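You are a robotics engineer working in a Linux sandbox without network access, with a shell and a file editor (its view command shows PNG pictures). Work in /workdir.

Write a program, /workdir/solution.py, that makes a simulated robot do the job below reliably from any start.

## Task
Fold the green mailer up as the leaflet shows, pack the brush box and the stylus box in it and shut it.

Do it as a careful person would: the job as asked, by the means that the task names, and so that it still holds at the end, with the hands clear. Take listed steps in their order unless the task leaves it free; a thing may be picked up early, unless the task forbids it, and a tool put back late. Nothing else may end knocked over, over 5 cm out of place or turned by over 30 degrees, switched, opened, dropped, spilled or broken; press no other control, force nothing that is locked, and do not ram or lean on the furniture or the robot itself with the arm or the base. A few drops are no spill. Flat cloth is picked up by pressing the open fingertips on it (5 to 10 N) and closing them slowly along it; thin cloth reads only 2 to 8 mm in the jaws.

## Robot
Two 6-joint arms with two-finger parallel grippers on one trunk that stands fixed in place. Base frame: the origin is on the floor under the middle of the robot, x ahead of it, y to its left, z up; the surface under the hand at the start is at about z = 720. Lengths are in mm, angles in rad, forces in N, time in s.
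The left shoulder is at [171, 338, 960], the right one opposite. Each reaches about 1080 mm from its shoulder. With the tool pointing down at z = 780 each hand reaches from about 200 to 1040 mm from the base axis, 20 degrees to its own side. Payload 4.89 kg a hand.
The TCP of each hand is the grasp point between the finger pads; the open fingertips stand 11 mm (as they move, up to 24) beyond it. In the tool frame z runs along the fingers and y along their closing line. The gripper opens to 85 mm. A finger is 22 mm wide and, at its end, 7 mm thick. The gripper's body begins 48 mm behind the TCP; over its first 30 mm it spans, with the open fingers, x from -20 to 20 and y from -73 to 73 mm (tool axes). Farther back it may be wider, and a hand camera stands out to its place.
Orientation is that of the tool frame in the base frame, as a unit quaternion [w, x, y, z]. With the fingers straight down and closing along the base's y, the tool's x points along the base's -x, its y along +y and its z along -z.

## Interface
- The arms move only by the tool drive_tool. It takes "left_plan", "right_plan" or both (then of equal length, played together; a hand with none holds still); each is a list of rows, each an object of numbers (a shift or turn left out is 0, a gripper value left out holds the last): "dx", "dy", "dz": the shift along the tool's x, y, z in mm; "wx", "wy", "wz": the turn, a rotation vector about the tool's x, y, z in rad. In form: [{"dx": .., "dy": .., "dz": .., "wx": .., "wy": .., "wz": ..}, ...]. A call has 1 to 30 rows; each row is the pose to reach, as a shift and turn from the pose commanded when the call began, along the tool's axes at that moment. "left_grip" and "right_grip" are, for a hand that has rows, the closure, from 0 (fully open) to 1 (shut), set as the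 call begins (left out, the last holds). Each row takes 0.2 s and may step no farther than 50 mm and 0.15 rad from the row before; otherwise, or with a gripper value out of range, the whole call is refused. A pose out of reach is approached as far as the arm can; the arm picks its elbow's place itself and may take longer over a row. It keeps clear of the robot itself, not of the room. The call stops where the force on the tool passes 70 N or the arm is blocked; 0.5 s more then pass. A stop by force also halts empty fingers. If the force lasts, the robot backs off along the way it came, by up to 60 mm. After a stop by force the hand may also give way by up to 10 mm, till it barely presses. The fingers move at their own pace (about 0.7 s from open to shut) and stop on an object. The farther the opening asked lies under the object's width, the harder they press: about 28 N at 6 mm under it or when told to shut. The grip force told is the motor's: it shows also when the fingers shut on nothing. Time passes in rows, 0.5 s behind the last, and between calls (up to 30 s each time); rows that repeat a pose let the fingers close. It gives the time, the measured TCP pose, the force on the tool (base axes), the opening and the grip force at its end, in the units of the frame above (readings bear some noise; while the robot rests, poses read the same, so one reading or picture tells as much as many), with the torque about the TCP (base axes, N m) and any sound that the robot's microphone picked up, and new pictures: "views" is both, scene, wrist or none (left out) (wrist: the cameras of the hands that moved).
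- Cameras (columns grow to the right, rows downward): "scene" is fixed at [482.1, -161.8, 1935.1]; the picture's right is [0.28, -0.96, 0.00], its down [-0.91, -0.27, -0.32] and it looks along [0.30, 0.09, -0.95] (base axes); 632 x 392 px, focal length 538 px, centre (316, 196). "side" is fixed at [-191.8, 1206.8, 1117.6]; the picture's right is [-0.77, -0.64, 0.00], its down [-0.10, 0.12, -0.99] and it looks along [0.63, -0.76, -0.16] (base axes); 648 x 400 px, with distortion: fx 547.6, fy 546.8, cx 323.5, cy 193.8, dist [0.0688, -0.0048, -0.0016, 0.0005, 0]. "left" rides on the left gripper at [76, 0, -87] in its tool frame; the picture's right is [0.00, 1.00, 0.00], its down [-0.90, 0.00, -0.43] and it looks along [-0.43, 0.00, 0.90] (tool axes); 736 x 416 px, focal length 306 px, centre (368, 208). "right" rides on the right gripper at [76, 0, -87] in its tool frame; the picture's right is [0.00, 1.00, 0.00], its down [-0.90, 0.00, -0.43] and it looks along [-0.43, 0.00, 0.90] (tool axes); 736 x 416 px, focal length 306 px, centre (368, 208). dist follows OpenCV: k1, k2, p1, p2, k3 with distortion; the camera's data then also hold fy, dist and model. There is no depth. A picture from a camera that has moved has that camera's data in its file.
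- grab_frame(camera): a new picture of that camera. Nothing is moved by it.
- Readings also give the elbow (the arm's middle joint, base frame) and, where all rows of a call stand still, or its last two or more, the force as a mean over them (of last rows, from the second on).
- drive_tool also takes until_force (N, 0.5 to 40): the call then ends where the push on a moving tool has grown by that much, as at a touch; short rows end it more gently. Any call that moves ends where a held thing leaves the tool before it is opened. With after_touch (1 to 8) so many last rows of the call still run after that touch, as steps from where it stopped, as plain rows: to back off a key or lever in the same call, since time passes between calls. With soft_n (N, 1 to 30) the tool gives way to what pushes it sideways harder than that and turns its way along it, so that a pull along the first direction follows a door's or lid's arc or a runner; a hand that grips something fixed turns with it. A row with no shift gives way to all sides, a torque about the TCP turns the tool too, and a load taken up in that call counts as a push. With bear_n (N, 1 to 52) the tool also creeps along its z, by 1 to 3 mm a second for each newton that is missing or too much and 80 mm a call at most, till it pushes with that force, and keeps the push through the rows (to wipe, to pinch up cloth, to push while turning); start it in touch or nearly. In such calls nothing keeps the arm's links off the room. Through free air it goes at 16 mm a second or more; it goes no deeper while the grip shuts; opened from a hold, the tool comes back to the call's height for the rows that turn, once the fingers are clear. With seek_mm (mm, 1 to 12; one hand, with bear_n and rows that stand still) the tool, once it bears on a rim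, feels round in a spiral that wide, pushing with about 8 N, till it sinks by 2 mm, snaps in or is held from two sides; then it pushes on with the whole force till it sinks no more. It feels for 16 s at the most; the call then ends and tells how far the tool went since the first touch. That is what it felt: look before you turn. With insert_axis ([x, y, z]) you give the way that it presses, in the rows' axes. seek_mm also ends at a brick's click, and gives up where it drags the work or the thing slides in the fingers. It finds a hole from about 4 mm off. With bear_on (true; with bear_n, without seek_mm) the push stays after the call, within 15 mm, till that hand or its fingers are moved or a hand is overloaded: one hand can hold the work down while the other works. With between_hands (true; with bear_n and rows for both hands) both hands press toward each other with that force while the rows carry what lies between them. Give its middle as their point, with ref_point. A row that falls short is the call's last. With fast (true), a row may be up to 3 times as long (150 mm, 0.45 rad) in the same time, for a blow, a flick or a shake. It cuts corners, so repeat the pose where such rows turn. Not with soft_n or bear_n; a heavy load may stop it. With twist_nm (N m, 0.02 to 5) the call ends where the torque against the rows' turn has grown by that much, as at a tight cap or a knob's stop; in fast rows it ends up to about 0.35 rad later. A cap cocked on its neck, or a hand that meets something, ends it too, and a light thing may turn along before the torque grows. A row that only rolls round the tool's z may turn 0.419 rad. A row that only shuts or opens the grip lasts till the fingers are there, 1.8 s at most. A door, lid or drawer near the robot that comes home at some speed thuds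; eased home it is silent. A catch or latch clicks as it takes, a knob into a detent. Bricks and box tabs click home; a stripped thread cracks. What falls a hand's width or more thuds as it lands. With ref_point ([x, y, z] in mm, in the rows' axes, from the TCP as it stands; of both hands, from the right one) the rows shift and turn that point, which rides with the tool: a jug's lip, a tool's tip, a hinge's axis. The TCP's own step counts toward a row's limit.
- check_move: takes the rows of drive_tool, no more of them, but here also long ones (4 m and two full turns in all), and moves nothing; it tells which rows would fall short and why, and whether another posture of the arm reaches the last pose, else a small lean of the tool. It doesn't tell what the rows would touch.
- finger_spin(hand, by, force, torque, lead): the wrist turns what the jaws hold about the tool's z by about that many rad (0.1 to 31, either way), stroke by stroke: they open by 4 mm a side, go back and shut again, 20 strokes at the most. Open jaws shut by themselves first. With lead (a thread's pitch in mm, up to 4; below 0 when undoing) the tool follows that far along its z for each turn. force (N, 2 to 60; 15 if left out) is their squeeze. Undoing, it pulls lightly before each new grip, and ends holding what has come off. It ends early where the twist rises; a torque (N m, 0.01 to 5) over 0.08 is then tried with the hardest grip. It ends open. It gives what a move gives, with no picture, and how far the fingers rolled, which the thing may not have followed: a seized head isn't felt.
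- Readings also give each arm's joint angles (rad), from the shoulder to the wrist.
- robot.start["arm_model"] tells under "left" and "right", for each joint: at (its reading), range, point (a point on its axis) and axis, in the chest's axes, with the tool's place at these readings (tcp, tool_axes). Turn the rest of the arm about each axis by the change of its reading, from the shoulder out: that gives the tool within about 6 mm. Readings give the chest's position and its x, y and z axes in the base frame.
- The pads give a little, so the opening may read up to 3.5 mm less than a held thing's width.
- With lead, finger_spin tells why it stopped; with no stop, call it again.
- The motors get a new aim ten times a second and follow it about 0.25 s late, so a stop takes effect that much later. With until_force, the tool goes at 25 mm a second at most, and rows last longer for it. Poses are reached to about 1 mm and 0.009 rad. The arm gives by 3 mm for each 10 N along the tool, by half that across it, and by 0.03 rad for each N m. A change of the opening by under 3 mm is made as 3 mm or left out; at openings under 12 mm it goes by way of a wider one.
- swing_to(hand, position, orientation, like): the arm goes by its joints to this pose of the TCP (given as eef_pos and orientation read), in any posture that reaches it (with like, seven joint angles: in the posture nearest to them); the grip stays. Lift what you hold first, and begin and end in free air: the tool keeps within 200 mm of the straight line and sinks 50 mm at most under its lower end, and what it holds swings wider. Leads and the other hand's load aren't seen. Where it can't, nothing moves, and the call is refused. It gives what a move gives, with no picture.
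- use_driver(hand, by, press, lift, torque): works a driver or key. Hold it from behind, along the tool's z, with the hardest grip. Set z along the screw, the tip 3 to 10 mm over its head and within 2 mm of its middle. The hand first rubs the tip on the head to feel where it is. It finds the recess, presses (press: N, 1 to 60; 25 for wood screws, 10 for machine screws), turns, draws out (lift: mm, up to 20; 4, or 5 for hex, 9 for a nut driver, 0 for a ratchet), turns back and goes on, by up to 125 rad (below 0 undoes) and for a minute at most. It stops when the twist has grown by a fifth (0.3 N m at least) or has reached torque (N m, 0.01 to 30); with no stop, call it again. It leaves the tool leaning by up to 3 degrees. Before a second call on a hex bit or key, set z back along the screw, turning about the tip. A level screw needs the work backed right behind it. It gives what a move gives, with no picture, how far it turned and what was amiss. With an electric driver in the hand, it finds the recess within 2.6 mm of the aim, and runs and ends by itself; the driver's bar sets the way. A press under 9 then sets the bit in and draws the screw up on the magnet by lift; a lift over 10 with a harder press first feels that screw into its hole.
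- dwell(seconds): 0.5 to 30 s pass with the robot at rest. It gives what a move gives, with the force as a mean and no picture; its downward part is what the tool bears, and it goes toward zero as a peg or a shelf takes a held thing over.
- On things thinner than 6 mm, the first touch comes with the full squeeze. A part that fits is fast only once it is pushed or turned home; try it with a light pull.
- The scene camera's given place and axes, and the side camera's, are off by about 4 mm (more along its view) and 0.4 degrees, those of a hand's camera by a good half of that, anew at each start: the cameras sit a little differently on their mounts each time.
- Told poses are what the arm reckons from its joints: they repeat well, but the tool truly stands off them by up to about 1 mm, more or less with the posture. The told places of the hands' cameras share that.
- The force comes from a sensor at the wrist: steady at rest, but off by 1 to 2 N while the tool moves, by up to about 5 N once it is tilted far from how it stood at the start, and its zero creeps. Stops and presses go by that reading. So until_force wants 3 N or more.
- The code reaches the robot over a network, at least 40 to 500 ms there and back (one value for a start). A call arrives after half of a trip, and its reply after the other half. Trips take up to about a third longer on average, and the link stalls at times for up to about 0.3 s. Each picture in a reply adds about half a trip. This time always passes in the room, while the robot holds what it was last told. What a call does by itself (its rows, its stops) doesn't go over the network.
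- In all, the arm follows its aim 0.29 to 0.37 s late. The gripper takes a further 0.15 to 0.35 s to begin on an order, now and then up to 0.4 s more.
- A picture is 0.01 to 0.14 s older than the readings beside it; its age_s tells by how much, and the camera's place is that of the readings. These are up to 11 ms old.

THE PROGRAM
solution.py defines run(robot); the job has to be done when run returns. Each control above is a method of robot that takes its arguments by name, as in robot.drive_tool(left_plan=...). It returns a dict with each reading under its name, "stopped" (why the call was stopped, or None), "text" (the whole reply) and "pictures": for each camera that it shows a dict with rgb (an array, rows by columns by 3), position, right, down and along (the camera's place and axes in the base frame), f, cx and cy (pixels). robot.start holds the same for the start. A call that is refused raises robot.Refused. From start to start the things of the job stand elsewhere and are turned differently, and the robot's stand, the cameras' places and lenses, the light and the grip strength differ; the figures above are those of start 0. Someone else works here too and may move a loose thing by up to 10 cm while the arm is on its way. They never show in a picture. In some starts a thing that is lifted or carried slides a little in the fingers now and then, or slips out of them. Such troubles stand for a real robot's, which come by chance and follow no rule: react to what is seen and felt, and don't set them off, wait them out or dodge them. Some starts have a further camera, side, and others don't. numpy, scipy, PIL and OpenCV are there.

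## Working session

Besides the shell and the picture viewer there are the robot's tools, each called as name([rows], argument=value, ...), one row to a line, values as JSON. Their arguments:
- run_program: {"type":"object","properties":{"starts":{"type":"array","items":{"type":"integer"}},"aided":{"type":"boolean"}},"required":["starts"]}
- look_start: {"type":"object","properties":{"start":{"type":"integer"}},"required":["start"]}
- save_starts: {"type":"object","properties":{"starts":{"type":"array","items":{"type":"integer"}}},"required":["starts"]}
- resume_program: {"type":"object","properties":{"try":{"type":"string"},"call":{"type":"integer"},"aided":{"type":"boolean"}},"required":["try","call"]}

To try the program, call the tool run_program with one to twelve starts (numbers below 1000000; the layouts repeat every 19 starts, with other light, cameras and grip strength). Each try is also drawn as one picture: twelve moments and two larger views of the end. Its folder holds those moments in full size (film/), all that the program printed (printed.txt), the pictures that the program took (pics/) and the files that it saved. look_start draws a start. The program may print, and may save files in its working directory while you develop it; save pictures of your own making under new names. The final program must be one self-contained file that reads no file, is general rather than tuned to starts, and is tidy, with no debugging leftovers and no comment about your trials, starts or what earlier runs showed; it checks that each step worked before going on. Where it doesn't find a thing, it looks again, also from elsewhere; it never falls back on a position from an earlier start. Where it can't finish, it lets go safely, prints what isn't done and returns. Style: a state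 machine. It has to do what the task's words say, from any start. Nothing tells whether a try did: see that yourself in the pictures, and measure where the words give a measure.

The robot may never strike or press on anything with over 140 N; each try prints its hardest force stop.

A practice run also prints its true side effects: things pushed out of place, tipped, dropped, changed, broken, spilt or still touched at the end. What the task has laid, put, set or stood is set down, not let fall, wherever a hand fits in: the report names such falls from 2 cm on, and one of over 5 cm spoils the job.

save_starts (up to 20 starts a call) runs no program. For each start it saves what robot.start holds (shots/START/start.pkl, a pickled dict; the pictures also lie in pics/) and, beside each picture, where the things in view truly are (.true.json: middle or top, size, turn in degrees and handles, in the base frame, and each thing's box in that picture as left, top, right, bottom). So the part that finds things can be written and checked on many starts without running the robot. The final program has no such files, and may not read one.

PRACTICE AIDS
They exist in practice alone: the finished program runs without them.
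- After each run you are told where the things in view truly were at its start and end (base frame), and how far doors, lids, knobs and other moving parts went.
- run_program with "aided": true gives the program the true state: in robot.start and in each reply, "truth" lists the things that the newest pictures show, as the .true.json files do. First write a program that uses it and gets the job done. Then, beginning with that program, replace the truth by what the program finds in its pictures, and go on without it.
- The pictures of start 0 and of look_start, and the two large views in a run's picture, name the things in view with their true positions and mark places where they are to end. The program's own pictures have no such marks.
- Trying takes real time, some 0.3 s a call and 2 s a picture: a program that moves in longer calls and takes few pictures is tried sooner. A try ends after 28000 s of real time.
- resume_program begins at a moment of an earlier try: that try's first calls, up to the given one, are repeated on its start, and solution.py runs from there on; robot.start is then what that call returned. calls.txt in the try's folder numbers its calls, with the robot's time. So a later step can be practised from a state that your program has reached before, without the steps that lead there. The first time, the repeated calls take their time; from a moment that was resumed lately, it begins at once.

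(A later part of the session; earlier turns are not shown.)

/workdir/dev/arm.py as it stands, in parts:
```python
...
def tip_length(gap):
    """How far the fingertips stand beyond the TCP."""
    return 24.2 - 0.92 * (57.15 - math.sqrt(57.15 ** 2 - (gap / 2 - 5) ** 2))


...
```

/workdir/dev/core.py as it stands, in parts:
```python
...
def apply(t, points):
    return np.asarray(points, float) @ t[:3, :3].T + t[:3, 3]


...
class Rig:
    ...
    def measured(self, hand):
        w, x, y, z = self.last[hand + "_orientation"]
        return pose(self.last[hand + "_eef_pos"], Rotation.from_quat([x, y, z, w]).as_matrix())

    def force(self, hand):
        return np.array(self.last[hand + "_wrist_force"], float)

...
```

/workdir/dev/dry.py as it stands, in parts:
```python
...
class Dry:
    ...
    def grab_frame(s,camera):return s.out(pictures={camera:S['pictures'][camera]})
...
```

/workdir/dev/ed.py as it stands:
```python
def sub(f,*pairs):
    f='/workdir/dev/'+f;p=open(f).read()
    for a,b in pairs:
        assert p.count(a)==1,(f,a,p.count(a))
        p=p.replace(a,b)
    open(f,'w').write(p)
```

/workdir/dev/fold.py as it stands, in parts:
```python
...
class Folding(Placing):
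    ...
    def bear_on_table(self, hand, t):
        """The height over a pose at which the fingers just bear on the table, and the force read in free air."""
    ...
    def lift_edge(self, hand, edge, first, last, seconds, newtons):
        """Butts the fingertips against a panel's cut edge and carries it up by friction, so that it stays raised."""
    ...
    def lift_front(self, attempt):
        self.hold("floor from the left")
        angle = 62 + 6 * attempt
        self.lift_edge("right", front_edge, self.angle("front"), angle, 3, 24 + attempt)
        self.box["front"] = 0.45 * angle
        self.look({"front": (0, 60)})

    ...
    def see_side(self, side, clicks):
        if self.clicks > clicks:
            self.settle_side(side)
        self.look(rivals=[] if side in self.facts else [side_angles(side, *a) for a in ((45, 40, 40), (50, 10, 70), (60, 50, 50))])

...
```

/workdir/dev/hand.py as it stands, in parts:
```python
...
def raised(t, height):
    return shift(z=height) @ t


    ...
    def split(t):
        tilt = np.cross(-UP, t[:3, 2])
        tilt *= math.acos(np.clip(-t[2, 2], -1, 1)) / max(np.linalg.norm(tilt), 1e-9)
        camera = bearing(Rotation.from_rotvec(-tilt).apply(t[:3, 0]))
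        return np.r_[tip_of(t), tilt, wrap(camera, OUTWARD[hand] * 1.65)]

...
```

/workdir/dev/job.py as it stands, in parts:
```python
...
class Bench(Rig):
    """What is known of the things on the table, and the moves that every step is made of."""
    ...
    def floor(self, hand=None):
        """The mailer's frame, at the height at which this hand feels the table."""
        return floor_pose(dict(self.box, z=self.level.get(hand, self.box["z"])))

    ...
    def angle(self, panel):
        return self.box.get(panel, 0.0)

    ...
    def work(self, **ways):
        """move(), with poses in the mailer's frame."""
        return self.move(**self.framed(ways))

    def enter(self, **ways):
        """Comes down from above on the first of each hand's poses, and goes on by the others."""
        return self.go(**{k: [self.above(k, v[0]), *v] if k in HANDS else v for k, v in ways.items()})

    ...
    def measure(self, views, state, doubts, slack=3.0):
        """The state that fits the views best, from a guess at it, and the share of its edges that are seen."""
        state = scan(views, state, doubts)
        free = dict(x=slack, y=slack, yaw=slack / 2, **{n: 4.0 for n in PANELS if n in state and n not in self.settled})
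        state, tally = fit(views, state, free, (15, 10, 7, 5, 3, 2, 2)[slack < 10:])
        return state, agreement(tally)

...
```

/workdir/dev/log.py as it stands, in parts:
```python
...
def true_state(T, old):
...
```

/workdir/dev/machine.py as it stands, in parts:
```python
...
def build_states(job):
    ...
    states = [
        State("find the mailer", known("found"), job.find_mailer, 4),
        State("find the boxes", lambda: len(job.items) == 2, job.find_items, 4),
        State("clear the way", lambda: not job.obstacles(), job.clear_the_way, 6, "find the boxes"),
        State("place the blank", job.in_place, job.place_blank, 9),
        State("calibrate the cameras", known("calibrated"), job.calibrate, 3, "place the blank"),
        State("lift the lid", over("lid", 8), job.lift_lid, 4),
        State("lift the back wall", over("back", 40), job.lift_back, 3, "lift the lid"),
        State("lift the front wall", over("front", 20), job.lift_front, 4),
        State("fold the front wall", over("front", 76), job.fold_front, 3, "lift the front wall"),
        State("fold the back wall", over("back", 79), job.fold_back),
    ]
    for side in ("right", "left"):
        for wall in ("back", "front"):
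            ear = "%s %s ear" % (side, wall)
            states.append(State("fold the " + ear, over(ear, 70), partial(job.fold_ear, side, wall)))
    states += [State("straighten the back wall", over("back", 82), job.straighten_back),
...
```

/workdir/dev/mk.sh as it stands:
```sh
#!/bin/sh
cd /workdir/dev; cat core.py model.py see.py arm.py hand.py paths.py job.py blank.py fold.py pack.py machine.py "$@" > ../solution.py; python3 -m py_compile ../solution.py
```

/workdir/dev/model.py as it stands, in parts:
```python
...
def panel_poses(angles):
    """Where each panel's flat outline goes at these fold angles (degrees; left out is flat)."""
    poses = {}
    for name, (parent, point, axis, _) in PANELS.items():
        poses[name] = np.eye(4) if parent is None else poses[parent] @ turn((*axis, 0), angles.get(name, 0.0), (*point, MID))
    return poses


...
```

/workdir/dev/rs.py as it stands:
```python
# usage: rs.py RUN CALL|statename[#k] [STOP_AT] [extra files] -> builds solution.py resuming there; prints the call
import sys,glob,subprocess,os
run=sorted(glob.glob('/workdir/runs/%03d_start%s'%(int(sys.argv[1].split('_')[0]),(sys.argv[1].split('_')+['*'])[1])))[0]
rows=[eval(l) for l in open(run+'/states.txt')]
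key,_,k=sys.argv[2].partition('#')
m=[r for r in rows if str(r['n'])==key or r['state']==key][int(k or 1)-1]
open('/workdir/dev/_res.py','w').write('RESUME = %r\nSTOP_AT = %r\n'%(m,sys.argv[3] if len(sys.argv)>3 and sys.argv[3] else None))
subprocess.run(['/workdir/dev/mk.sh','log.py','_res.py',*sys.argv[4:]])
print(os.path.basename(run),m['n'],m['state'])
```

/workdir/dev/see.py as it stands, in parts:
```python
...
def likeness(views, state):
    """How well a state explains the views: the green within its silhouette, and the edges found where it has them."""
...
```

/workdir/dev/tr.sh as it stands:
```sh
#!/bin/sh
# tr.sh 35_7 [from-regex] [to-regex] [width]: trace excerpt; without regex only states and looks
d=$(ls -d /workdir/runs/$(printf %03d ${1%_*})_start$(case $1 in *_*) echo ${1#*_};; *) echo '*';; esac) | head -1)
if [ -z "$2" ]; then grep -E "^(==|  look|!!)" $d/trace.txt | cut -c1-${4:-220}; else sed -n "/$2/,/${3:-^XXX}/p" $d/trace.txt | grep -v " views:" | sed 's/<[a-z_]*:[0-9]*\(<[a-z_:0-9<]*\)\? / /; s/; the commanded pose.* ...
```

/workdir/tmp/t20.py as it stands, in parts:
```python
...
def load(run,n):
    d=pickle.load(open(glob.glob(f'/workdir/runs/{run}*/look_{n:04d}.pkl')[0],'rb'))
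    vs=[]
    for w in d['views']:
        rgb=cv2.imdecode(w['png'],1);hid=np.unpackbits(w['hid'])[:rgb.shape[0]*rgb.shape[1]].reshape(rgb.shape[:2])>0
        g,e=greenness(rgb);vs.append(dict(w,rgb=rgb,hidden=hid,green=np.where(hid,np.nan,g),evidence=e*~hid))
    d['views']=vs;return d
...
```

```bash
cd /workdir/dev; for s in 10 0 ; do ./tr.sh 41_$s "== lift the front wall #1" "== fold the front" 150 | sed 's/ L[0-9]* p\[[^]]*\]/ L/; s/ g[0-9.]*//g' | grep -v "enter:\|hold:\|release\|leave" | head -48; done | head -75
```

```text
== lift the front wall #1 call 40 t129
  look(0.1s) 42: lid=16(-1) tuck=0(-1) x=694(-1.0) y=-20(+0.1) yaw=-56(-0.0) B=?(60)
44 t139.8 press:949 L f[ 1.2 -0.1 -1.1]
45 t142.0 press:951 L f[-3.7 -2.6 24.3]
46 t143.3 press:956 L f[-5.1 -3.3 32.2]
48 t150.3 bear_on_table:1165 L f[-4.6 -2.4 31.8] R5 p[  50.  -128.7    0.4] f[ 0.4 -3.1  6.9]
49 t151.4 lift_edge:1177 L f[-4.5 -2.6 31.8] R2 p[  50.  -128.5    0.4] f[ 0.9 -1.8  3.2]
50 t153.7 lift_edge:1181 L f[-1.   8.5 30.1] R8 p[  50.1 -119.1    0.6] f[  1.6 -21.6   9.8]
51 t154.8 lift_edge:1189 L f[-1.8  8.6 30.6] R2 p[  50.6 -118.5    0.6] f[  2.4 -17.2   0.2]
52 t158.1 lift_edge:1190 L f[-2.1  9.4 31.1] R13 p[ 49.5 -86.5  43.4] f[ 0.   0.  -0.5]
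53 t161.7 lift_edge:1191 L f[-1.8  9.2 30.6]
54 t162.9 lift_edge:1192 L f[-3.7 -0.3 31.2] R2 p[ 50.  -94.8  59.4] f[ 0.6  0.7 -0.3]
  look(0.1s) 55: F=1(-2) B=58(+1) lid=16(-1) x=695(-0.7) y=-19(+0.7) yaw=-55(+0.1) tuck=?(0)
== lift the front wall #2 call 55 t167
57 t172.9 bear_on_table:1165 L f[-3.3  0.  31. ] R5 p[  49.9 -128.4    0.5] f[ 0.3 -2.8  6.8]
58 t174.0 lift_edge:1177 L f[-3.3  0.  31.2] R2 p[  49.8 -128.6    0.5] f[1.3 0.7 1.4]
59 t176.3 lift_edge:1181 L f[-4.4 10.9 30. ] R8 p[  50.9 -117.9    0.5] f[  2.4 -21.    5.7]
60 t177.8 lift_edge:1181 L f[-3.3 12.9 31.4] R4 p[  51.1 -117.8    0.5] f[  3.1 -24.6   6.5]
61 t178.9 lift_edge:1189 L f[-3.2 12.7 31.8] R2 p[  51.3 -117.3    0.7] f[  3.9 -21.6  -0.4]
62 t182.4 lift_edge:1190 L f[-3.8 11.6 32.4] R14 p[ 49.8 -81.3  43.9] f[ 0.5  0.3 -0.5]
63 t186.0 lift_edge:1191 L f[-3.7 11.7 31.9]
64 t187.1 lift_edge:1192 L f[-6.7  1.8 32.8] R2 p[ 50.  -88.3  62.4] f[ 0.1  0.4 -0.6]
  look(0.1s) 65: F=0(-2) B=57(+0) lid=16(-0) x=698(-0.5) y=-17(+0.6) yaw=-53(-0.0) tuck=?(0)
== lift the front wall #3 call 65 t191
67 t197.2 bear_on_table:1165 L f[-5.6  2.1 32.3] R5 p[  49.9 -129.2    0.4] f[ 0.2 -3.4  7.3]
68 t198.3 lift_edge:1177 L f[-5.4  2.  32.9] R2 p[  49.9 -129.2    0.4] f[ 0.4 -2.5  4.8]
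69 t200.6 lift_edge:1181 L f[-2.7 13.3 31.2] R8 p[  50.6 -119.2    0.7] f[  2.5 -25.    9.1]
70 t201.7 lift_edge:1189 L f[-3.1 13.3 31.3] R2 p[  51.3 -118.5    0.8] f[  3.7 -21.   -0.4]
71 t205.4 lift_edge:1190 L f[-3.5 12.  32.2] R15 p[ 50.  -77.2  46.8] f[ 0.5  0.3 -0.5]
72 t208.9 lift_edge:1191 L f[-3.1 11.8 32. ]
73 t210.1 lift_edge:1192 L f[-3.3  2.  32.4] R2 p[ 50.2 -81.9  64.5] f[ 0.7  0.6 -0.7]
  look(0.1s) 74: F=5(-3) B=57(+0) lid=16(-0) x=700(-0.7) y=-17(+1.0) yaw=-52(-0.1) tuck=?(0)
== lift the front wall #4 call 74 t214
76 t220.1 bear_on_table:1165 L f[-3.2  2.7 32. ] R5 p[  49.6 -128.5    0.3] f[-1.8 -1.4  6.3]
77 t221.1 lift_edge:1177 L f[-3.2  2.1 32.1] R2 p[  49.5 -128.5    0.3] f[-0.9  1.3  3.2]
78 t223.4 lift_edge:1181 L f[-3.9 11.9 31.7] R8 p[  50.8 -118.     0.6] f[  2.5 -25.1   9.1]
79 t224.5 lift_edge:1189 L f[-4.2 12.1 31.8] R2 p[  50.9 -117.7    1.3] f[  3.3 -20.5   0.9]
80 t228.6 lift_edge:1190 L f[-4.2 11.4 32.3] R17 p[ 50.1 -72.4  47.5] f[ 1.  -3.4  0.5]
81 t232.2 lift_edge:1191 L f[-4.1 11.5 32.1]
82 t233.2 lift_edge:1192 L f[-3.4  1.9 32.6] R2 p[ 49.9 -75.1  66.2] f[ 0.4 -0.1 -0.3]
  look(0.2s) 83: F=43(+0) B=57(+0) lid=16(-0) x=701(-1.0) y=-16(+0.7) yaw=-51(+0.1) tuck=?(0)
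== fold the front wall #1 call 83 t237
== lift the front wall #1 call 49 t162
  look(0.1s) 51: lid=17(-2) tuck=-0(-0) x=684(+0.7) y=-19(-0.5) yaw=-56(+0.1) B=?(60)
53 t173.0 press:949 L f[-0.5 -0.2  0.2]
54 t175.5 press:951 L f[-5.  -2.9 25.3]
55 t177.0 press:956 L f[-6.5 -4.2 35.1]
57 t184.6 bear_on_table:1165 L f[-5.9 -3.5 34.5] R5 p[  49.6 -127.9    0.8] f[-2.2  0.6  7.2]
58 t185.9 lift_edge:1177 L f[-6.2 -3.7 34.7] R2 p[  49.6 -127.9    0.8] f[0.4 1.1 3.4]
59 t188.4 lift_edge:1181 L f[-5.3  6.5 32.7] R8 p[  50.6 -118.6    0.8] f[  2.4 -22.8   9.9]
60 t189.7 lift_edge:1189 L f[-5.7  6.6 33.1] R2 p[  50.9 -118.1    0.8] f[  4.  -18.5   0.3]
61 t193.2 lift_edge:1190 L f[-5.4  7.5 33.3] R13 p[ 49.2 -86.   43.7] f[ 0.2  0.5 -0.3]
62 t197.0 lift_edge:1191 L f[-5.1  7.8 33.4]
63 t198.3 lift_edge:1192 L f[-4.5  0.4 33.9] R2 p[ 49.6 -94.4  59.4] f[-0.   0.9 -0.1]
  look(0.2s) 64: F=0(-0) B=58(+1) lid=16(-1) x=687(+0.6) y=-18(+0.5) yaw=-55(+0.1) tuck=?(0)
== lift the front wall #2 call 64 t203
66 t209.1 bear_on_table:1165 L f[-3.8  1.1 33.3] R5 p[  49.7 -127.8    0.7] f[-0.7 -2.1  6.5]
67 t210.4 lift_edge:1177 L f[-3.5  0.8 33.5] R2 p[  49.7 -127.8    0.7] f[-1.6  1.2  4. ]
68 t213.0 lift_edge:1181 L f[-4.2 12.2 31.5] R8 p[  50.1 -119.8    0.8] f[  1.1 -26.5  11.8]
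69 t214.3 lift_edge:1189 L f[-4.6 11.9 31.9] R2 p[  50.4 -119.5    0.9] f[  2.6 -22.4   2. ]
70 t218.0 lift_edge:1190 L f[-4.3 10.3 32.4] R14 p[ 49.3 -81.   45.1] f[-0.2  0.1  0. ]
71 t221.8 lift_edge:1191 L f[-4.2 10.3 32.7]
72 t223.1 lift_edge:1192 L f[-6.7  1.  33.6] R2 p[ 49.8 -88.1  61.8] f[-0.1  0.3 -0.5]
  look(0.1s) 73: F=6(-3) B=57(+0) lid=16(-1) x=690(+0.2) y=-17(+0.7) yaw=-53(-0.0) tuck=?(0)
== lift the front wall #3 call 73 t227
75 t233.9 bear_on_table:1165 L f[-3.5  1.  33.1] R5 p[  49.5 -128.4    0.7] f[-0.7 -3.7  8.2]
76 t235.2 lift_edge:1177 L f[-3.7  0.8 33.5] R2 p[  49.5 -127.9    0.7] f[-0.2 -0.4  1.8]
77 t237.7 lift_edge:1181 L f[-5.2 12.1 32.2] R8 p[  51.  -118.     0.7] f[  2.7 -23.    6.8]
78 t239.0 lift_edge:1189 L f[-5.5 12.4 32.2] R2 p[  51.1 -117.4    2.4] f[  4.8 -19.2   1.5]
79 t242.9 lift_edge:1190 L f[-5.2 11.8 32.4] R15 p[ 49.8 -77.7  47.3] f[ 1.4 -3.7  0.4]
80 t246.7 lift_edge:1191 L f[-4.9 11.6 32.8]
81 t248.0 lift_edge:1192 L f[-6.4  1.6 33.9] R2 p[ 50.4 -81.2  65.3] f[-0.4  0.3 -0.5]
  look(0.1s) 82: F=40(+1) B=57(+0) lid=16(-0) x=691(+0.4) y=-16(+0.4) yaw=-52(+0.0) tuck=?(0)
== fold the front wall #1 call 82 t252
```

```bash
cd /workdir/dev && for s in 2 3; do ./tr.sh 41_$s | grep -A2 "== lift the front" | grep look | cut -c1-40; done; cat > h1.py <<'EOF'
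def probe(g, tag, hand="right"):
    g.robot.T = {}
    g.robot.grab_frame(camera="right")
    T = g.robot.T; st = true_state(T, g.box)
    t = np.linalg.inv(g.floor(hand)) @ g.measured(hand); c = apply(t, (-11, 0, tip_length(0)))
    F = g.floor()[:3, :3].T @ g.force(hand); a = st.get("front", float("nan"))
    p = apply(np.linalg.inv(panel_poses(dict(front=a))["front"]), c) if a == a else c
    print(tag, "F=%.1f" % a, "corner", c[1:].round(2).tolist(), "in panel", p[1:].round(2).tolist(), "lean %.1f" % math.degrees(math.asin(t[1, 2])), "f", F)
def HOOK(g):
    hand, edge = "right", front_edge
    beside = edge(0, -8)
    g.enter(right=[raised(beside, 20), raised(beside, 5)], right_grip=1, rest=3)
    height, idle = g.bear_on_table(hand, beside); print("height", height)
    g.work(right=raised(beside, height), rest=1); probe(g, "down")
    for d in (1, 3, 5):
        g.work(right=raised(edge(0, d), height), step=4, rest=2); probe(g, "d%d" % d)
    for a in (2, 4, 6, 8, 8, 10, 12, 15, 15, 20, 25, 30):
        g.work(right=raised(edge(a, 5), height), step=4, rest=1); probe(g, "a%d" % a)
    return True
EOF
python3 rs.py 41_10 "lift the front wall#2" "" h1.py
```

```text
  look(0.1s) 51: lid=17(-2) tuck=-0(-0) 
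  look(0.1s) 64: F=3(-1) B=59(+1) lid=17
  look(0.2s) 73: F=37(+0) B=59(+0) lid=1
  look(0.1s) 40: lid=16(-2) tuck=-0(-0) 
  look(0.1s) 53: F=0(-1) B=58(+1) lid=16
  look(0.1s) 62: F=36(+0) B=58(+1) lid=1
041_start10 55 lift the front wall
```

resume_program(try="041_start10", call=55, aided=true)

```text
start 10: the program ran to its end; ended at 194 s after 34 calls; force stops 0; side effects: post box is still touched; post box front is still touched; picture: runs/042_start10/film.png
truly, at the start (base frame, mm): green mailer middle [861.0, 31.0, 721.0], turned 94.0 degrees; brush box middle [1008.0, -207.0, 729.0], turned -90.0 degrees; green mailer inside top [857.0, 31.0, 723.0], turned 94.0 degrees; stylus box middle [940.0, 312.0, 729.0], turned -119.0 degrees; green mailer right lid wing middle [695.0, 119.0, 721.0], turned to 0.0 degrees (shut 90.0, open 0.0); green mailer left lid wing middle [708.0, -77.0, 721.0], turned to 0.0 degrees (shut 90.0, open 0.0); green mailer tuck flap middle [627.0, 16.0, 721.0], turned to -0.0 degrees (shut 90.0, open 0.0); green mailer right back ear middle [775.0, 133.0, 721.0], turned to 0.0 degrees (shut 90.0, open 0.0); green mailer lid middle [702.0, 21.0, 721.0], turned to -0.0 degrees (shut 90.0, open 0.0); green mailer left back ear middle [789.0, -81.0, 721.0], turned to 0.0 degrees (shut 90.0, open 0.0); green mailer right inner wall middle [849.0, 212.0, 721.0], turned to -0.0 degrees (shut 90.0, open 0.0); green mailer right wall top middle [851.0, 181.0, 721.0], turned to -0.0 degrees (shut 90.0, open 0.0); green mailer right outer wall middle [854.0, 148.0, 721.0], turned to -0.0 degrees (shut 90.0, open 0.0); green mailer back wall middle [781.0, 26.0, 721.0], turned to -0.0 degrees (shut 90.0,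 open 0.0)
truly, at the end (base frame, mm): green mailer middle [697.0, -18.0, 721.0], turned -54.0 degrees; brush box middle [1008.0, -207.0, 729.0], turned -90.0 degrees; green mailer inside top [700.0, -16.0, 723.0], turned -54.0 degrees; stylus box middle [940.0, 312.0, 729.0], turned -119.0 degrees; green mailer back wall middle [751.0, 21.0, 746.0], turned to 57.7 degrees (shut 90.0, open 0.0); green mailer front wall middle [634.0, -64.0, 734.0], turned to 25.5 degrees (shut 90.0, open 0.0); green mailer right front ear middle [698.0, -150.0, 733.0], turned to 0.0 degrees (shut 90.0, open 0.0); green mailer lid middle [775.0, 38.0, 819.0], turned to 16.1 degrees (shut 90.0, open 0.0); green mailer left back ear middle [688.0, 108.0, 745.0], turned to 0.0 degrees (shut 90.0, open 0.0); green mailer left outer wall middle [628.0, 77.0, 722.0], turned to 0.2 degrees (shut 90.0, open 0.0); green mailer right back ear middle [813.0, -67.0, 745.0], turned to 0.0 degrees (shut 90.0, open 0.0); green mailer right outer wall middle [766.0, -114.0, 722.0], turned to 0.1 degrees (shut 90.0, open 0.0); green mailer left lid wing middle [717.0, 117.0, 819.0], turned to 1.4 degrees (shut 90.0, open 0.0); green mailer left front ear middle [572.0, 24.0, 733.0], turned to 0.0 degrees (shut 90.0, open 0.0); green mailer left wall top middle [609.0, 103.0, 722.0], turned to 0.0 degrees (shut 90.0, open 0.0); green mailer right lid wing middle [832.0, -41.0, 819.0], turned to 0.0 degrees (shut 90.0, open 0.0)
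truly, parts that move: green mailer right lid wing turns from 90 (shut) to 0 (open) degrees: 0 at the start, 0 to 0 on the way, 0 at the end; green mailer left lid wing turns from 90 (shut) to 0 (open) degrees: 0 at the start, -0.5 to 7.6 on the way, 1.4 at the end; green mailer tuck flap turns from 90 (shut) to 0 (open) degrees: -0 at the start, -0 to -0 on the way, 0 at the end; green mailer right back ear turns from 90 (shut) to 0 (open) degrees: 0 at the start, 0 to 0 on the way, 0 at the end; green mailer lid turns from 90 (shut) to 0 (open) degrees: -0 at the start, -0 to 33.2 on the way, 16.1 at the end; green mailer left back ear turns from 90 (shut) to 0 (open) degrees: 0 at the start, 0 to 0 on the way, 0 at the end; green mailer right inner wall turns from 90 (shut) to 0 (open) degrees: -0 at the start, -0 to -0 on the way, 0 at the end; green mailer right wall top turns from 90 (shut) to 0 (open) degrees: -0 at the start, -0 to 0.1 on the way, 0.1 at the end
height -0.8389999999999995
down F=0.8 corner [-117.47, 0.69] in panel [-117.46, -0.24] lean 0.1 f [1.3 0.9 1.7]
d1 F=0.7 corner [-109.04, 0.47] in panel [-109.03, -0.24] lean -0.0 f [ 1.  -2.2  1.9]
d3 F=0.7 corner [-109.04, 0.5] in panel [-109.03, -0.2] lean -0.4 f [ 0.2 -8.5  3.4]
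d5 F=0.7 corner [-108.98, 0.25] in panel [-108.96, -0.45] lean -0.7 f [  2.6 -14.5   3.9]
a2 F=0.7 corner [-108.43, 0.35] in panel [-108.41, -0.35] lean -0.7 f [  2.5 -11.7   0.8]
a4 F=2.1 corner [-108.17, 1.75] in panel [-108.15, -0.33] lean -0.7 f [  2.8 -10.7  -1.2]
a6 F=4.1 corner [-108.0, 3.85] in panel [-108.03, -0.19] lean -0.6 f [  2.6 -10.   -1.4]
a8 F=5.6 corner [-107.92, 5.55] in panel [-108.06, 0.03] lean -0.6 f [ 2.5 -9.9 -1.4]
a8 F=5.6 corner [-107.92, 5.55] in panel [-108.06, 0.03] lean -0.6 f [ 2.5 -9.9 -1.6]
a10 F=7.5 corner [-107.57, 7.15] in panel [-107.85, -0.22] lean -0.7 f [ 2.6 -9.5 -1.3]
a12 F=9.4 corner [-107.13, 9.35] in panel [-107.69, 0.16] lean -0.7 f [ 2.9 -9.8 -2.5]
a15 F=12.2 corner [-106.63, 11.85] in panel [-107.6, -0.04] lean -0.7 f [  2.2 -11.2  -2.6]
a15 F=12.2 corner [-106.55, 11.95] in panel [-107.54, 0.08] lean -0.7 f [  2.8 -10.4  -2.7]
a20 F=16.1 corner [-105.55, 15.63] in panel [-107.39, 0.08] lean -0.8 f [  2.5 -10.8  -2.1]
a25 F=21.3 corner [-103.66, 20.77] in panel [-107.16, 0.49] lean -0.5 f [  2.7 -10.3  -1.6]
a30 F=25.5 corner [-102.18, 24.93] in panel [-107.39, 0.81] lean -0.8 f [  2.1 -12.1   0.2]
```

```bash
cd /workdir/dev && python3 - <<'EOF'
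exec(open('ed.py').read())
sub('fold.py',('''        angle = 62 + 6 * attempt
        self.lift_edge("right", front_edge, self.angle("front"), angle, 3, 24 + attempt)''','''        angle = min(62 + 6 * attempt, 80)
        self.lift_edge("right", front_edge, self.angle("front"), angle, 3, (13, 15, 11)[attempt % 3])'''))
sub('machine.py',('job.lift_front, 4','job.lift_front, 7'))
EOF
cat > h1.py <<'EOF'
def HOOK(g):
    g.lift_front(0)
    print("".join(l[-62:] for l in open("trace.txt") if "lift_edge" in l), open("trace.txt").readlines()[-1][:40])
    return True
EOF
python3 rs.py 41_10 "lift the front wall#2" "" h1.py
```

```text
041_start10 55 lift the front wall
```

resume_program(try="041_start10", call=55, aided=true)

```text
start 10: the program ran to its end; ended at 189 s after 9 calls; force stops 0; side effects: post box is still touched; picture: runs/043_start10/film.png
truly, at the start (base frame, mm): green mailer middle [861.0, 31.0, 721.0], turned 94.0 degrees; brush box middle [1008.0, -207.0, 729.0], turned -90.0 degrees; green mailer inside top [857.0, 31.0, 723.0], turned 94.0 degrees; stylus box middle [940.0, 312.0, 729.0], turned -119.0 degrees; green mailer right lid wing middle [695.0, 119.0, 721.0], turned to 0.0 degrees (shut 90.0, open 0.0); green mailer left lid wing middle [708.0, -77.0, 721.0], turned to 0.0 degrees (shut 90.0, open 0.0); green mailer tuck flap middle [627.0, 16.0, 721.0], turned to -0.0 degrees (shut 90.0, open 0.0); green mailer right back ear middle [775.0, 133.0, 721.0], turned to 0.0 degrees (shut 90.0, open 0.0); green mailer lid middle [702.0, 21.0, 721.0], turned to -0.0 degrees (shut 90.0, open 0.0); green mailer left back ear middle [789.0, -81.0, 721.0], turned to 0.0 degrees (shut 90.0, open 0.0); green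 mailer right inner wall middle [849.0, 212.0, 721.0], turned to -0.0 degrees (shut 90.0, open 0.0); green mailer right wall top middle [851.0, 181.0, 721.0], turned to -0.0 degrees (shut 90.0, open 0.0); green mailer right outer wall middle [854.0, 148.0, 721.0], turned to -0.0 degrees (shut 90.0, open 0.0); green mailer back wall middle [781.0, 26.0, 721.0], turned to -0.0 degrees (shut 90.0, open 0.0)
truly, at the end (base frame, mm): green mailer middle [696.0, -19.0, 721.0], turned -54.0 degrees; brush box middle [1008.0, -207.0, 729.0], turned -90.0 degrees; green mailer inside top [699.0, -16.0, 723.0], turned -54.0 degrees; stylus box middle [940.0, 312.0, 729.0], turned -119.0 degrees; green mailer back wall middle [751.0, 20.0, 746.0], turned to 57.9 degrees (shut 90.0, open 0.0); green mailer front wall middle [635.0, -63.0, 737.0], turned to 32.5 degrees (shut 90.0, open 0.0); green mailer lid middle [774.0, 37.0, 819.0], turned to 16.1 degrees (shut 90.0, open 0.0); green mailer left back ear middle [687.0, 107.0, 745.0], turned to 0.0 degrees (shut 90.0, open 0.0); green mailer left outer wall middle [628.0, 77.0, 722.0], turned to 0.2 degrees (shut 90.0, open 0.0); green mailer right back ear middle [812.0, -68.0, 745.0], turned to 0.0 degrees (shut 90.0, open 0.0); green mailer right outer wall middle [765.0, -114.0, 722.0], turned to 0.1 degrees (shut 90.0, open 0.0); green mailer left lid wing middle [717.0, 117.0, 819.0], turned to 1.4 degrees (shut 90.0, open 0.0); green mailer left front ear middle [573.0, 25.0, 736.0], turned to 0.0 degrees (shut 90.0, open 0.0); green mailer left wall top middle [609.0, 103.0, 722.0], turned to 0.0 degrees (shut 90.0, open 0.0); green mailer right lid wing middle [831.0, -42.0, 819.0], turned to 0.0 degrees (shut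 90.0, open 0.0); green mailer right front ear middle [698.0, -150.0, 736.0], turned to 0.0 degrees (shut 90.0, open 0.0)
truly, parts that move: green mailer right lid wing turns from 90 (shut) to 0 (open) degrees: 0 at the start, 0 to 0 on the way, 0 at the end; green mailer left lid wing turns from 90 (shut) to 0 (open) degrees: 0 at the start, 0 to 1.4 on the way, 1.4 at the end; green mailer tuck flap turns from 90 (shut) to 0 (open) degrees: -0 at the start, -0 to -0 on the way, -0 at the end; green mailer right back ear turns from 90 (shut) to 0 (open) degrees: 0 at the start, 0 to 0 on the way, 0 at the end; green mailer lid turns from 90 (shut) to 0 (open) degrees: -0 at the start, -0 to 16.1 on the way, 16.1 at the end; green mailer left back ear turns from 90 (shut) to 0 (open) degrees: 0 at the start, 0 to 0 on the way, 0 at the end; green mailer right inner wall turns from 90 (shut) to 0 (open) degrees: -0 at the start, -0 to -0 on the way, -0 at the end; green mailer right wall top turns from 90 (shut) to 0 (open) degrees: -0 at the start, -0 to -0 on the way, -0 at the end
.3 31.1] g0.0 R17 p[  50.3 -128.4    5.6] f[0.2 0.3 0.1] g0.0
 30.7] g0.0 R5 p[  49.9 -128.3    0.6] f[ 0.3 -2.7  7.4] g0.0
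0.2 31.4] g0.0 R2 p[  49.7 -128.5    0.7] f[1.3 0.9 1.7] g0.0
.3] g0.0 R7 p[  49.8 -120.     0.6] f[ -0.6 -14.4   5.5] g0.0
.5] g0.0 R2 p[  50.1 -119.6    2. ] f[  0.6 -11.7  -1. ] g0.0
.3 30.7] g0.0 R13 p[ 50.3 -89.9  47.7] f[ 0.6 -5.1  1.2] g0.0
5.1 30.7] g0.0 R0 p[ 50.2 -89.8  47.7] f[ 0.7 -4.5  1.1] g0.0
2.1 30.6] g0.0 R2 p[ 50.1 -94.5  58.8] f[ 0.2  0.3 -1. ] g0.0
  2.  30.9] g0.0 R17 p[134.2 -66.3 290.5] f[0.1 0.8 0.2] g0.0
   look(0.1s) 64: F=32(+0) B=58(+0) lid=1
```

```bash
cd /workdir/dev && ./tr.sh 41_2 "== lift the right side" "== lean" 190 | sed 's/ L0 p\[[^]]*\]/ L/' | cut -c1-150 | awk 'NR<4 || /==|look|roll_side|STOP|click|!!/' | head -52
```

```text
== lift the right side #1 call 177 t589
178 t591.3 release:982 R5 p[ 33.6 -51.6  32.1] f[ 2.   1.9 -1.7] g30.0
179 t594.6 leave:940 R12 p[135.2 -66.2 291.1] f[ 1.   0.8 -0.3] g30.0
  look(0.1s) 180: F=90(-1) lid=-7(+3) tuck=-0(-2) lt=94(-4) li=85(+5) rfe=93(-1) rbe=88(-1) x=681(+1.2) y=-22(+0.5) yaw=-59(+0.4) B=?(87)
  look(0.2s) 194: F=90(-1) B=88(-1) lid=-7(+2) lt=94(-4) li=85(+5) rfe=93(-4) rbe=88(-4) ro=43(-1) x=681(-0.6) y=-20(+1.2) yaw=-58(-0.3) tuck=?(-1) rt
== roll the right side #1 call 194 t634
196 t640.7 roll_side:1288 L f[-3.9 -1.4  6.2] g2.8 R8 p[156.7  -6.3  60.4] f[ 2.9  3.2 -1.7] g75.6
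197 t643.2 roll_side:1288 L f[-2.9 -1.   5.3] g2.8 R8 p[116.8  -7.5  77.2] f[ 3.3  3.1 -1.9] g75.6
198 t645.3 roll_side:1288 L f[-6.1 -1.4  8.7] g2.8 R6 p[102.   -6.7  67.8] f[ 5.   2.4 -1. ] g76.0
199 t647.9 roll_side:1288 L f[-4.3 -0.5  1.7] g2.8 R6 p[84.5 -7.9 65. ] f[ 5.   2.9 -0.5] g85.6
200 t650.0 roll_side:1288 R6 p[73.7 -8.5 59.5] f[2.4 1.6 1.2] g85.2
201 t652.5 roll_side:1288 L f[-2.6 -1.3  7. ] g2.8 R6 p[68.8 -9.1 49.4] f[2.8 1.2 0.7] g70.4
202 t655.0 roll_side:1288 L f[-4.7 -1.6  8.2] g2.8 R6 p[68.4 -9.5 38.7] f[1.4 0.7 1.8] g59.6
203 t657.6 roll_side:1288 R6 p[ 73.1 -10.2  28.7] f[-0.3  0.3  2.9] g48.8
204 t659.7 roll_side:1288 L f[-2.4 -1.7  4.2] g2.8 R5 p[ 79.3 -10.1  21.1] f[-0.7  0.8  3.1] g34.8 STOP row 5 (right hand): the held thing left the to
205 t660.9 roll_side:1288 L1 p[-30.5 -51.9  30.4] f[-2.2 -0.7  2.6] g2.8 R1 p[ 78.7 -10.1  21.2] f[-0.7  0.8  2.6] g34.8
206 t663.7 roll_side:1288 R5 p[ 80.6 -10.3  20.1] f[-0.6 -0.7  1.4] g23.6 STOP row 5 (right hand): the held thing left the tool
207 t664.8 roll_side:1288 L1 p[-29.2 -51.7  29.9] f[ 1.3 -0.1  2. ] g2.8 R1 p[ 81.5 -10.   20.3] f[-4.5 -1.7  4.5] g23.2
208 t667.2 roll_side:1288 R5 p[83.8 -9.3 20.4] f[-2.9 -2.9  8.5] g17.2
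209 t669.5 roll_side:1288 L f[-4.6 -0.   3. ] g2.8 R5 p[86.4 -9.4 20.5] f[1.9 0.  6.2] g9.2
210 t672.2 roll_side:1289 R5 p[86.6 -9.6 21.6] f[ 0.3 -0.1  0.5] g32.0
  look(0.3s) 211: F=90(-1) B=89(-2) lid=-7(+3) lt=94(-4) li=85(+5) rfe=90(-0) rt=79(-29) ri=100(-50) x=679(+2.2) y=-17(-2.5) yaw=-59(-0.1) tuck=?(-1) 
== roll the right side #2 call 211 t677
213 t683.9 roll_side:1288 L f[-3.1 -1.3  2.7] g2.8 R8 p[156.7  -6.5  60.6] f[ 3.2  2.9 -1.8] g76.0
214 t686.4 roll_side:1288 R8 p[116.6  -6.6  77. ] f[ 2.8  2.9 -1.6] g75.6
215 t688.5 roll_side:1288 R6 p[101.   -6.3  67.1] f[ 2.9  3.2 -1.9] g75.6
216 t691.0 roll_side:1288 L f[-4.4 -1.5  6.7] g2.8 R6 p[84.  -7.7 64.3] f[ 2.9  2.7 -2. ] g85.2
217 t693.2 roll_side:1288 R6 p[73.6 -8.  58.6] f[ 2.1  1.3 -1.1] g85.2
218 t695.7 roll_side:1288 R6 p[67.4 -8.6 48.9] f[ 2.   2.2 -1.3] g70.4
219 t698.2 roll_side:1288 R6 p[68.2 -9.7 37.9] f[1.  0.2 0. ] g59.2
220 t700.7 roll_side:1288 L f[-3.1 -0.9  2.6] g2.8 R6 p[72.6 -9.7 27.8] f[ 0.5 -0.4  0.6] g48.4
221 t702.9 roll_side:1288 R5 p[79.  -9.7 20.7] f[ 0.1 -0.3  0.9] g35.2 | heard: click
222 t705.2 roll_side:1288 L f[-2.4 -0.8  4.5] g2.8 R5 p[82.2 -9.9 17.9] f[-0.8  0.4  0.4] g23.2
223 t707.3 roll_side:1288 L f[-3.3 -0.4  2.4] g2.8 R5 p[84.6 -9.7 17.7] f[-0.9 -0.1  0.6] g14.4
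224 t709.8 roll_side:1288 L f[-5.6 -1.1  2.3] g2.8 R5 p[85.7 -9.9 17.7] f[2.9 0.8 0. ] g9.6
225 t712.3 roll_side:1289 R5 p[ 84.8 -10.1  18.7] f[-0.3  0.3  0.5] g32.4
  look(0.1s) 226: lid=-7(+1) lt=94(-4) li=85(+5) rt=81(+9) ri=98(-8) x=681(-0.1) y=-20(+1.6) yaw=-58(-0.5) tuck=?(1)
== lean the lid back #1 call 226 t717
```

```bash
cd /workdir/dev && cat > ../tmp/t21.py <<'EOF'
exec(open('/workdir/tmp/t20.py').read().split("if __name__")[0])
exec(''.join(open(f'/workdir/dev/{n}.py').read() for n in('arm','hand','paths','job')))
for f in sorted(glob.glob('/workdir/runs/0[34]*/look_*.pkl')):
    d=pickle.load(open(f,'rb'))
    if not d['rivals'] or not any('outer' in k for k in d['rivals'][0]):continue
    d=load(f.split('/')[3],int(f[-8:-4]));V=d['views'];g=Bench.__new__(Bench);g.settled=d['settled'];K=list(d['rivals'][0])
    out=[]
    for r in [{}]+d['rivals']:
        st,sh=g.measure(V,{**d['before'],**r},{},3.);out.append('%s %.0f'%([round(st[k]) for k in K],likeness(V,st)))
    print(f[14:],K[0][:2],[d['truth'].get(k) for k in K],*out,sep=' | ')
EOF
python3 ../tmp/t21.py; ./tr.sh 41_0 "== pack the brush" "== make room" 170
```

```text
== pack the brush box #1 call 231 t726
233 t732.7 approach:1471<<genexpr>:1487 R19 p[ 317.3 -207.4  114.4] f[-1.   1.   0.7] g55.7
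234 t734.6 approach:1471<<genexpr>:1487 R4 p[ 316.3 -207.4   47.4] f[-1.1  0.9  0.7] g55.7
235 t735.9 take:1490 R1 p[ 316.3 -207.7   39.1] f[-1.3  0.6  0.2] g55.7
236 t738.1 take:1491 R6 p[ 316.6 -207.6    9.2] f[-0.6  0.3  0.8] g55.7
237 t740.8 take:1493 R6 p[ 316.6 -207.6    6.2] f[-1.1  0.3  0.8] g35.7
238 t742.9 carry:1501 R6 p[ 316.4 -207.5   46.3] f[-0.5  0.9 -0.7] g35.7
239 t744.4 pack:1557 L3 p[-134.5  -66.   290.5] f[ 0.4 -0.   0.6] g29.9
240 t746.3 stand_back:945 L4 p[-264.7  -65.4  290.3] f[ 0.5  0.  -0.2] g29.9
241 t750.4 carry:1501 R25 p[199.   -0.5  66.5] f[ 0.2  0.8 -0.1] g32.5 STOP row 17 (right hand): the held thing left the tool
!! the brush box is not in the fingers
242 t752.3 recover:1594 L5 p[-264.7  -65.6  290.4] f[ 0.7  0.3 -0.1] g29.9 R5 p[198.9  -0.8  66.7] f[-0.3  1.7 -0.7] g32.5
243 t754.2 recover:1595 L5 p[-264.7  -65.6  290.4] f[0.4 0.5 0.2] g29.9 R5 p[199.2 -12.8 135.4] f[-0.4  1.6 -0.7] g32.5
244 t755.8 recover:1596 L3 p[-264.8  -65.7  290.4] f[0.5 0.  0.2] g29.9 R3 p[199.2 -12.7 246.5] f[-0.1  1.6 -0.6] g32.5
245 t758.1 leave:940 L7 p[-135.4  -66.2  290.7] f[0.  0.2 0.2] g29.9 R7 p[135.2 -66.1 290.7] f[-0.3  1.1 -0.3] g31.9
  look(1.6s) 245: lid=-32(+0) tuck=-0(+3) lt=94(-4) li=85(+5) rt=94(-4) ri=85(+5) x=679(+0.9) y=-22(+0.1) yaw=-58(+0.0)
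== pack the brush box #2 call 245 t758
246 t761.7 stand_back:945 L4 p[-264.8  -65.9  290.5] f[0.9 0.4 0.6] g29.9
247 t764.0 peek:1537 R7 p[-25.4 -12.2 201.6] f[-0.9  0.9  0.7] g32.5
248 t766.5 leave:940 R7 p[135.6 -65.6 291.1] f[-0.2  1.4  0.4] g32.5
251 t772.7 survey:1040 L21 p[-337.4   67.9  299.8] f[ 1.2 -0.4  0. ] g29.9 R21 p[ 172.4 -248.8  301.6] f[-0.9  1.2  0.2] g32.5
252 t777.1 approach:1471<<genexpr>:1487 R13 p[230.   -7.2 112.8] f[-0.7  1.1  0.3] g56.0
253 t779.0 approach:1471<<genexpr>:1487 R4 p[233.4  -3.3  46. ] f[-1.   1.2  1.1] g56.0
254 t780.3 take:1490 R1 p[233.4  -3.4  37.9] f[-1.4  1.   0.5] g56.0
255 t782.5 take:1491 R6 p[233.4  -3.4   7.7] f[-0.5  1.1  0.2] g56.0
256 t785.0 take:1493 R6 p[233.5  -3.4   4.8] f[-0.6  1.1  0.1] g35.7
257 t787.8 carry:1501 R6 p[233.7  -3.4  44.6] f[-0.7  1.5 -0.3] g35.7
258 t790.7 pack:1557 L10 p[-134.6  -66.1  289.9] f[-0.1  0.3  0. ] g29.9
259 t792.6 stand_back:945 L4 p[-264.7  -65.9  289.8] f[ 0.4 -0.   0.2] g29.9
260 t799.5 carry:1501 R30 p[120.1  -0.7  93.3] f[-0.6  1.7 -0.1] g35.7
261 t801.4 carry:1501 R5 p[ 0.2 -0.5 93.8] f[-0.6  1.7  0. ] g35.7
262 t803.5 carry:1501 R6 p[ 0.   9.  36.5] f[-0.5  1.5 -0.1] g35.7
263 t805.4 set_down:1510 R5 p[-0.3 12.  21. ] f[-0.2  1.9  0.3] g35.7 STOP row 5 (right hand): the force on the tool changed by as much as was asked
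264 t807.9 set_down:1511 R6 p[-0.3 11.9 21.7] f[0.1 1.3 0.4] g42.0
265 t810.2 pack:1566 R7 p[ -0.1  -6.7 126.2] f[-0.1  1.5 -0.4] g42.0
266 t811.9 peek:1537 R4 p[-25.2 -12.2 202. ] f[-0.4  1.  -0.2] g42.0
267 t814.4 leave:940 R7 p[135.5 -65.8 292. ] f[-0.8  1.1  0.2] g42.0
  look(0.1s) 268: lid=-32(-0) tuck=-0(+2) lt=94(-4) rt=94(-4) ri=85(+5) x=679(+0.0) y=-22(+0.8) yaw=-58(+0.2) brush[ 1.  15.3 12.3] y180 t0
== make room #1 call 268 t814Traceback (most recent call last):
  File "/workdir/dev/../tmp/t21.py", line 5, in <module>
    if not d['rivals'] or not any('outer' in k for k in d['rivals'][0]):continue
           ~^^^^^^^^^^
TypeError: tuple indices must be integers or slices, not str
```

```bash
cd /workdir/dev && sed -i "s#runs/0\[34\]\*/look_\*.pkl'))#runs/0[34]*/look_*.pkl'))#; s#    if not d\['rivals'\] or#    if not isinstance(d,dict) or not d.get('rivals') or#" ../tmp/t21.py && python3 ../tmp/t21.py | cut -c1-200
```

```text
035_start7/look_0130.pkl | le | [51.7, None, 68.4] | [90, 90, 90] 339 | [48, 37, 40] 382 | [51, 11, 71] 413 | [53, 51, 50] 406
035_start7/look_0145.pkl | le | [52.3, 21.9, 76.1] | [90, 90, 90] 466 | [42, 42, 43] 563 | [47, 12, 73] 572 | [60, 50, 50] 527
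035_start7/look_0161.pkl | le | [17.3, 13.5, 63.7] | [90, 90, 90] 449 | [48, 40, 40] 506 | [54, 10, 70] 519 | [57, 49, 50] 524
039_start7/look_0154.pkl | le | [89.6, 76.8, 102.3] | [90, 90, 90] 573 | [45, 40, 40] 462 | [50, 10, 70] 474 | [69, 50, 50] 567
041_start0/look_0180.pkl | le | [89.7, 76.8, 102.3] | [90, 90, 90] 542 | [45, 40, 40] 428 | [50, 10, 70] 438 | [69, 50, 50] 533
041_start0/look_0218.pkl | ri | [None, 79.2, 100.0] | [91, 90, 90] 534 | [45, 40, 40] 392 | [50, 10, 70] 425 | [70, 50, 50] 520
041_start10/look_0185.pkl | le | [89.6, 77.8, 101.3] | [90, 90, 90] 536 | [45, 40, 40] 420 | [50, 10, 70] 432 | [69, 50, 50] 529
041_start10/look_0224.pkl | ri | [None, 79.3, 99.9] | [90, 90, 90] 527 | [45, 40, 40] 410 | [50, 10, 70] 421 | [70, 50, 50] 518
041_start2/look_0172.pkl | le | [89.6, 77.6, 101.5] | [91, 90, 90] 518 | [45, 40, 40] 406 | [50, 10, 70] 417 | [68, 50, 50] 510
041_start2/look_0211.pkl | ri | [None, 79.4, 99.8] | [90, 90, 90] 493 | [45, 40, 40] 377 | [50, 10, 70] 387 | [70, 50, 50] 508
041_start3/look_0163.pkl | le | [89.7, 76.8, 102.3] | [90, 90, 90] 523 | [45, 40, 40] 409 | [50, 10, 70] 420 | [68, 50, 50] 517
```

```bash
cd /workdir/dev && python3 - <<'EOF'
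exec(open('ed.py').read())
sub('fold.py',('((45, 40, 40), (50, 10, 70), (60, 50, 50))','((45, 40, 40), (50, 15, 70))'))
EOF
cat > sm.py <<'EOF'
# sm.py RUN...: per state, the value that matters at its last look, across the starts of these runs
import sys,glob,re
KEY={'lift the lid':'lid','lift the back':'B','lift the front':'F','fold the front':'F','fold the back':'B','right back ear':'rbe','right front ear':'rfe','left back ear':'lbe','left front ear':'lfe','straighten':'B','clear the wings':'B lid','lift the left':'lo','lift the right':'ro','lean the lid':'lid','fold the wings':'lid lw rw','fold the tuck':'lid tuck','shut':'lid','place the':'x y yaw','calibrate':'x y yaw'}
T={}
dirs=[d for r in sys.argv[1:] for d in sorted(glob.glob('/workdir/runs/%03d_*'%int(r)))]
for d in dirs:
    st=None
    for l in open(d+'/trace.txt'):
        if l.startswith('=='):st=l[3:].split(' #')[0];T.setdefault(st,{}).setdefault(d,[]).append('')
        elif l.startswith('!!'):T[st][d][-1]+='!!'
        elif l.startswith('  look') and '!!' not in T[st][d][-1]:
            ks=next((v for k,v in KEY.items() if k in st),'').split()
            T[st][d][-1]=','.join(m[1] for k in ks if (m:=re.search(r'[ :]%s=(\S+)'%k,l)))
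            if 'stylus' in st or 'shut' in st:T[st][d][-1]+=' '+','.join(re.findall(r'(?:brush|stylus)\[ *\S+ +(\S+)',l))
print([d.split('/')[-1] for d in dirs])
for st,v in T.items():
    if any(x for d in v for x in v[d]) or any(len(x)>1 for x in v.values()):print(st[:22].ljust(22),' | '.join(';'.join(v.get(d,['-'])) for d in dirs))
EOF
python3 sm.py 41
```

```text
['041_start0', '041_start10', '041_start2', '041_start3']
place the blank        768(+0.0),-19(-1.1),-1(+0.5);684(+1.6),-19(+0.1),-56(+0.8) | 808(+0.5),-20(-1.3),-1(+0.2);693(+0.4),-19(-0.6),-56(+0.6) | 767(+2.1),-19(+0.0),-179(-0.4);686(-1.1),-19(-2.2),-60(+0.3) | 817(+1.3),-21(-0.9),-2(+0.1);701(+0.7),-20(+0.6),-56(-0.1)
calibrate the cameras  684(+1.0),-19(+0.1),-56(-0.0) | 693(-0.5),-19(-0.1),-56(+0.1) | 686(-0.4),-19(+0.1),-60(+0.0) | 701(-0.4),-20(+0.1),-56(+0.1)
lift the lid           13(+0) | 13(+1) | 13(+0) | 13(+1)
lift the back wall     58(+1) | 58(+1) | 60(+1) | 59(+1)
lift the front wall    0(-0);6(-3);40(+1) | 1(-2);0(-2);5(-3);43(+0) | 3(-1);37(+0) | 0(-1);36(+0)
fold the front wall    90(-1) | 89(-1) | 90(-1) | 90(-1)
fold the back wall     88(+3) | 88(+3) | 88(+3) | 88(+3)
fold the right back ea 89(-4) | 88(-2) | 88(-3) | 88(-3)
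fold the right front e 91(-3) | 93(-3) | 93(-3) | 92(-3)
fold the left back ear 89(-2) | 90(-3) | 91(-3) | 89(-3)
fold the left front ea 92(-1) | 94(-2) | 92(-3) | 92(-2)
straighten the back wa 88(-0) | 88(-0) | 88(+1) | 88(+0)
clear the wings of the ?(85),-10(+1) | ?(85),-8(+0) | ?(86),-7(+1) | ?(85),-10(+0)
lift the left side     43(-2) | 43(-2) | 44(-2) | 42(-1)
lift the right side    44(-2) | 44(-1) | 43(-1) | 44(-1)
roll the right side     |  | ; | 
lean the lid back      -32(+1) | -33(+1) | -33(+1) | -32(+1)
pack the brush box     !!; |  |  | 
pack the stylus box     31.2,-12.5 |  30.7,-13.3 |  31.4,-12.8 |  31.5,-11.
fold the wings         47(+4),88(-0),88(-1) | 46(+4),88(+0),88(-0) | 47(+4),88(-0),88(+0) | 46(+4),88(+0),88(-1)
fold the tuck          41(+3),?(68) | 40(+3),?(67) | 41(+5),?(64) | 41(+3),?(68)
shut the lid           90(+2) 31.2,-18.8 | 90(+2) 30.,-12.3 | 90(+3) 28.8,-14. | 90(+3) 29.5,-12.7
```

```bash
cd /workdir/dev && ./mk.sh log.py
```

```text
(no output)
```

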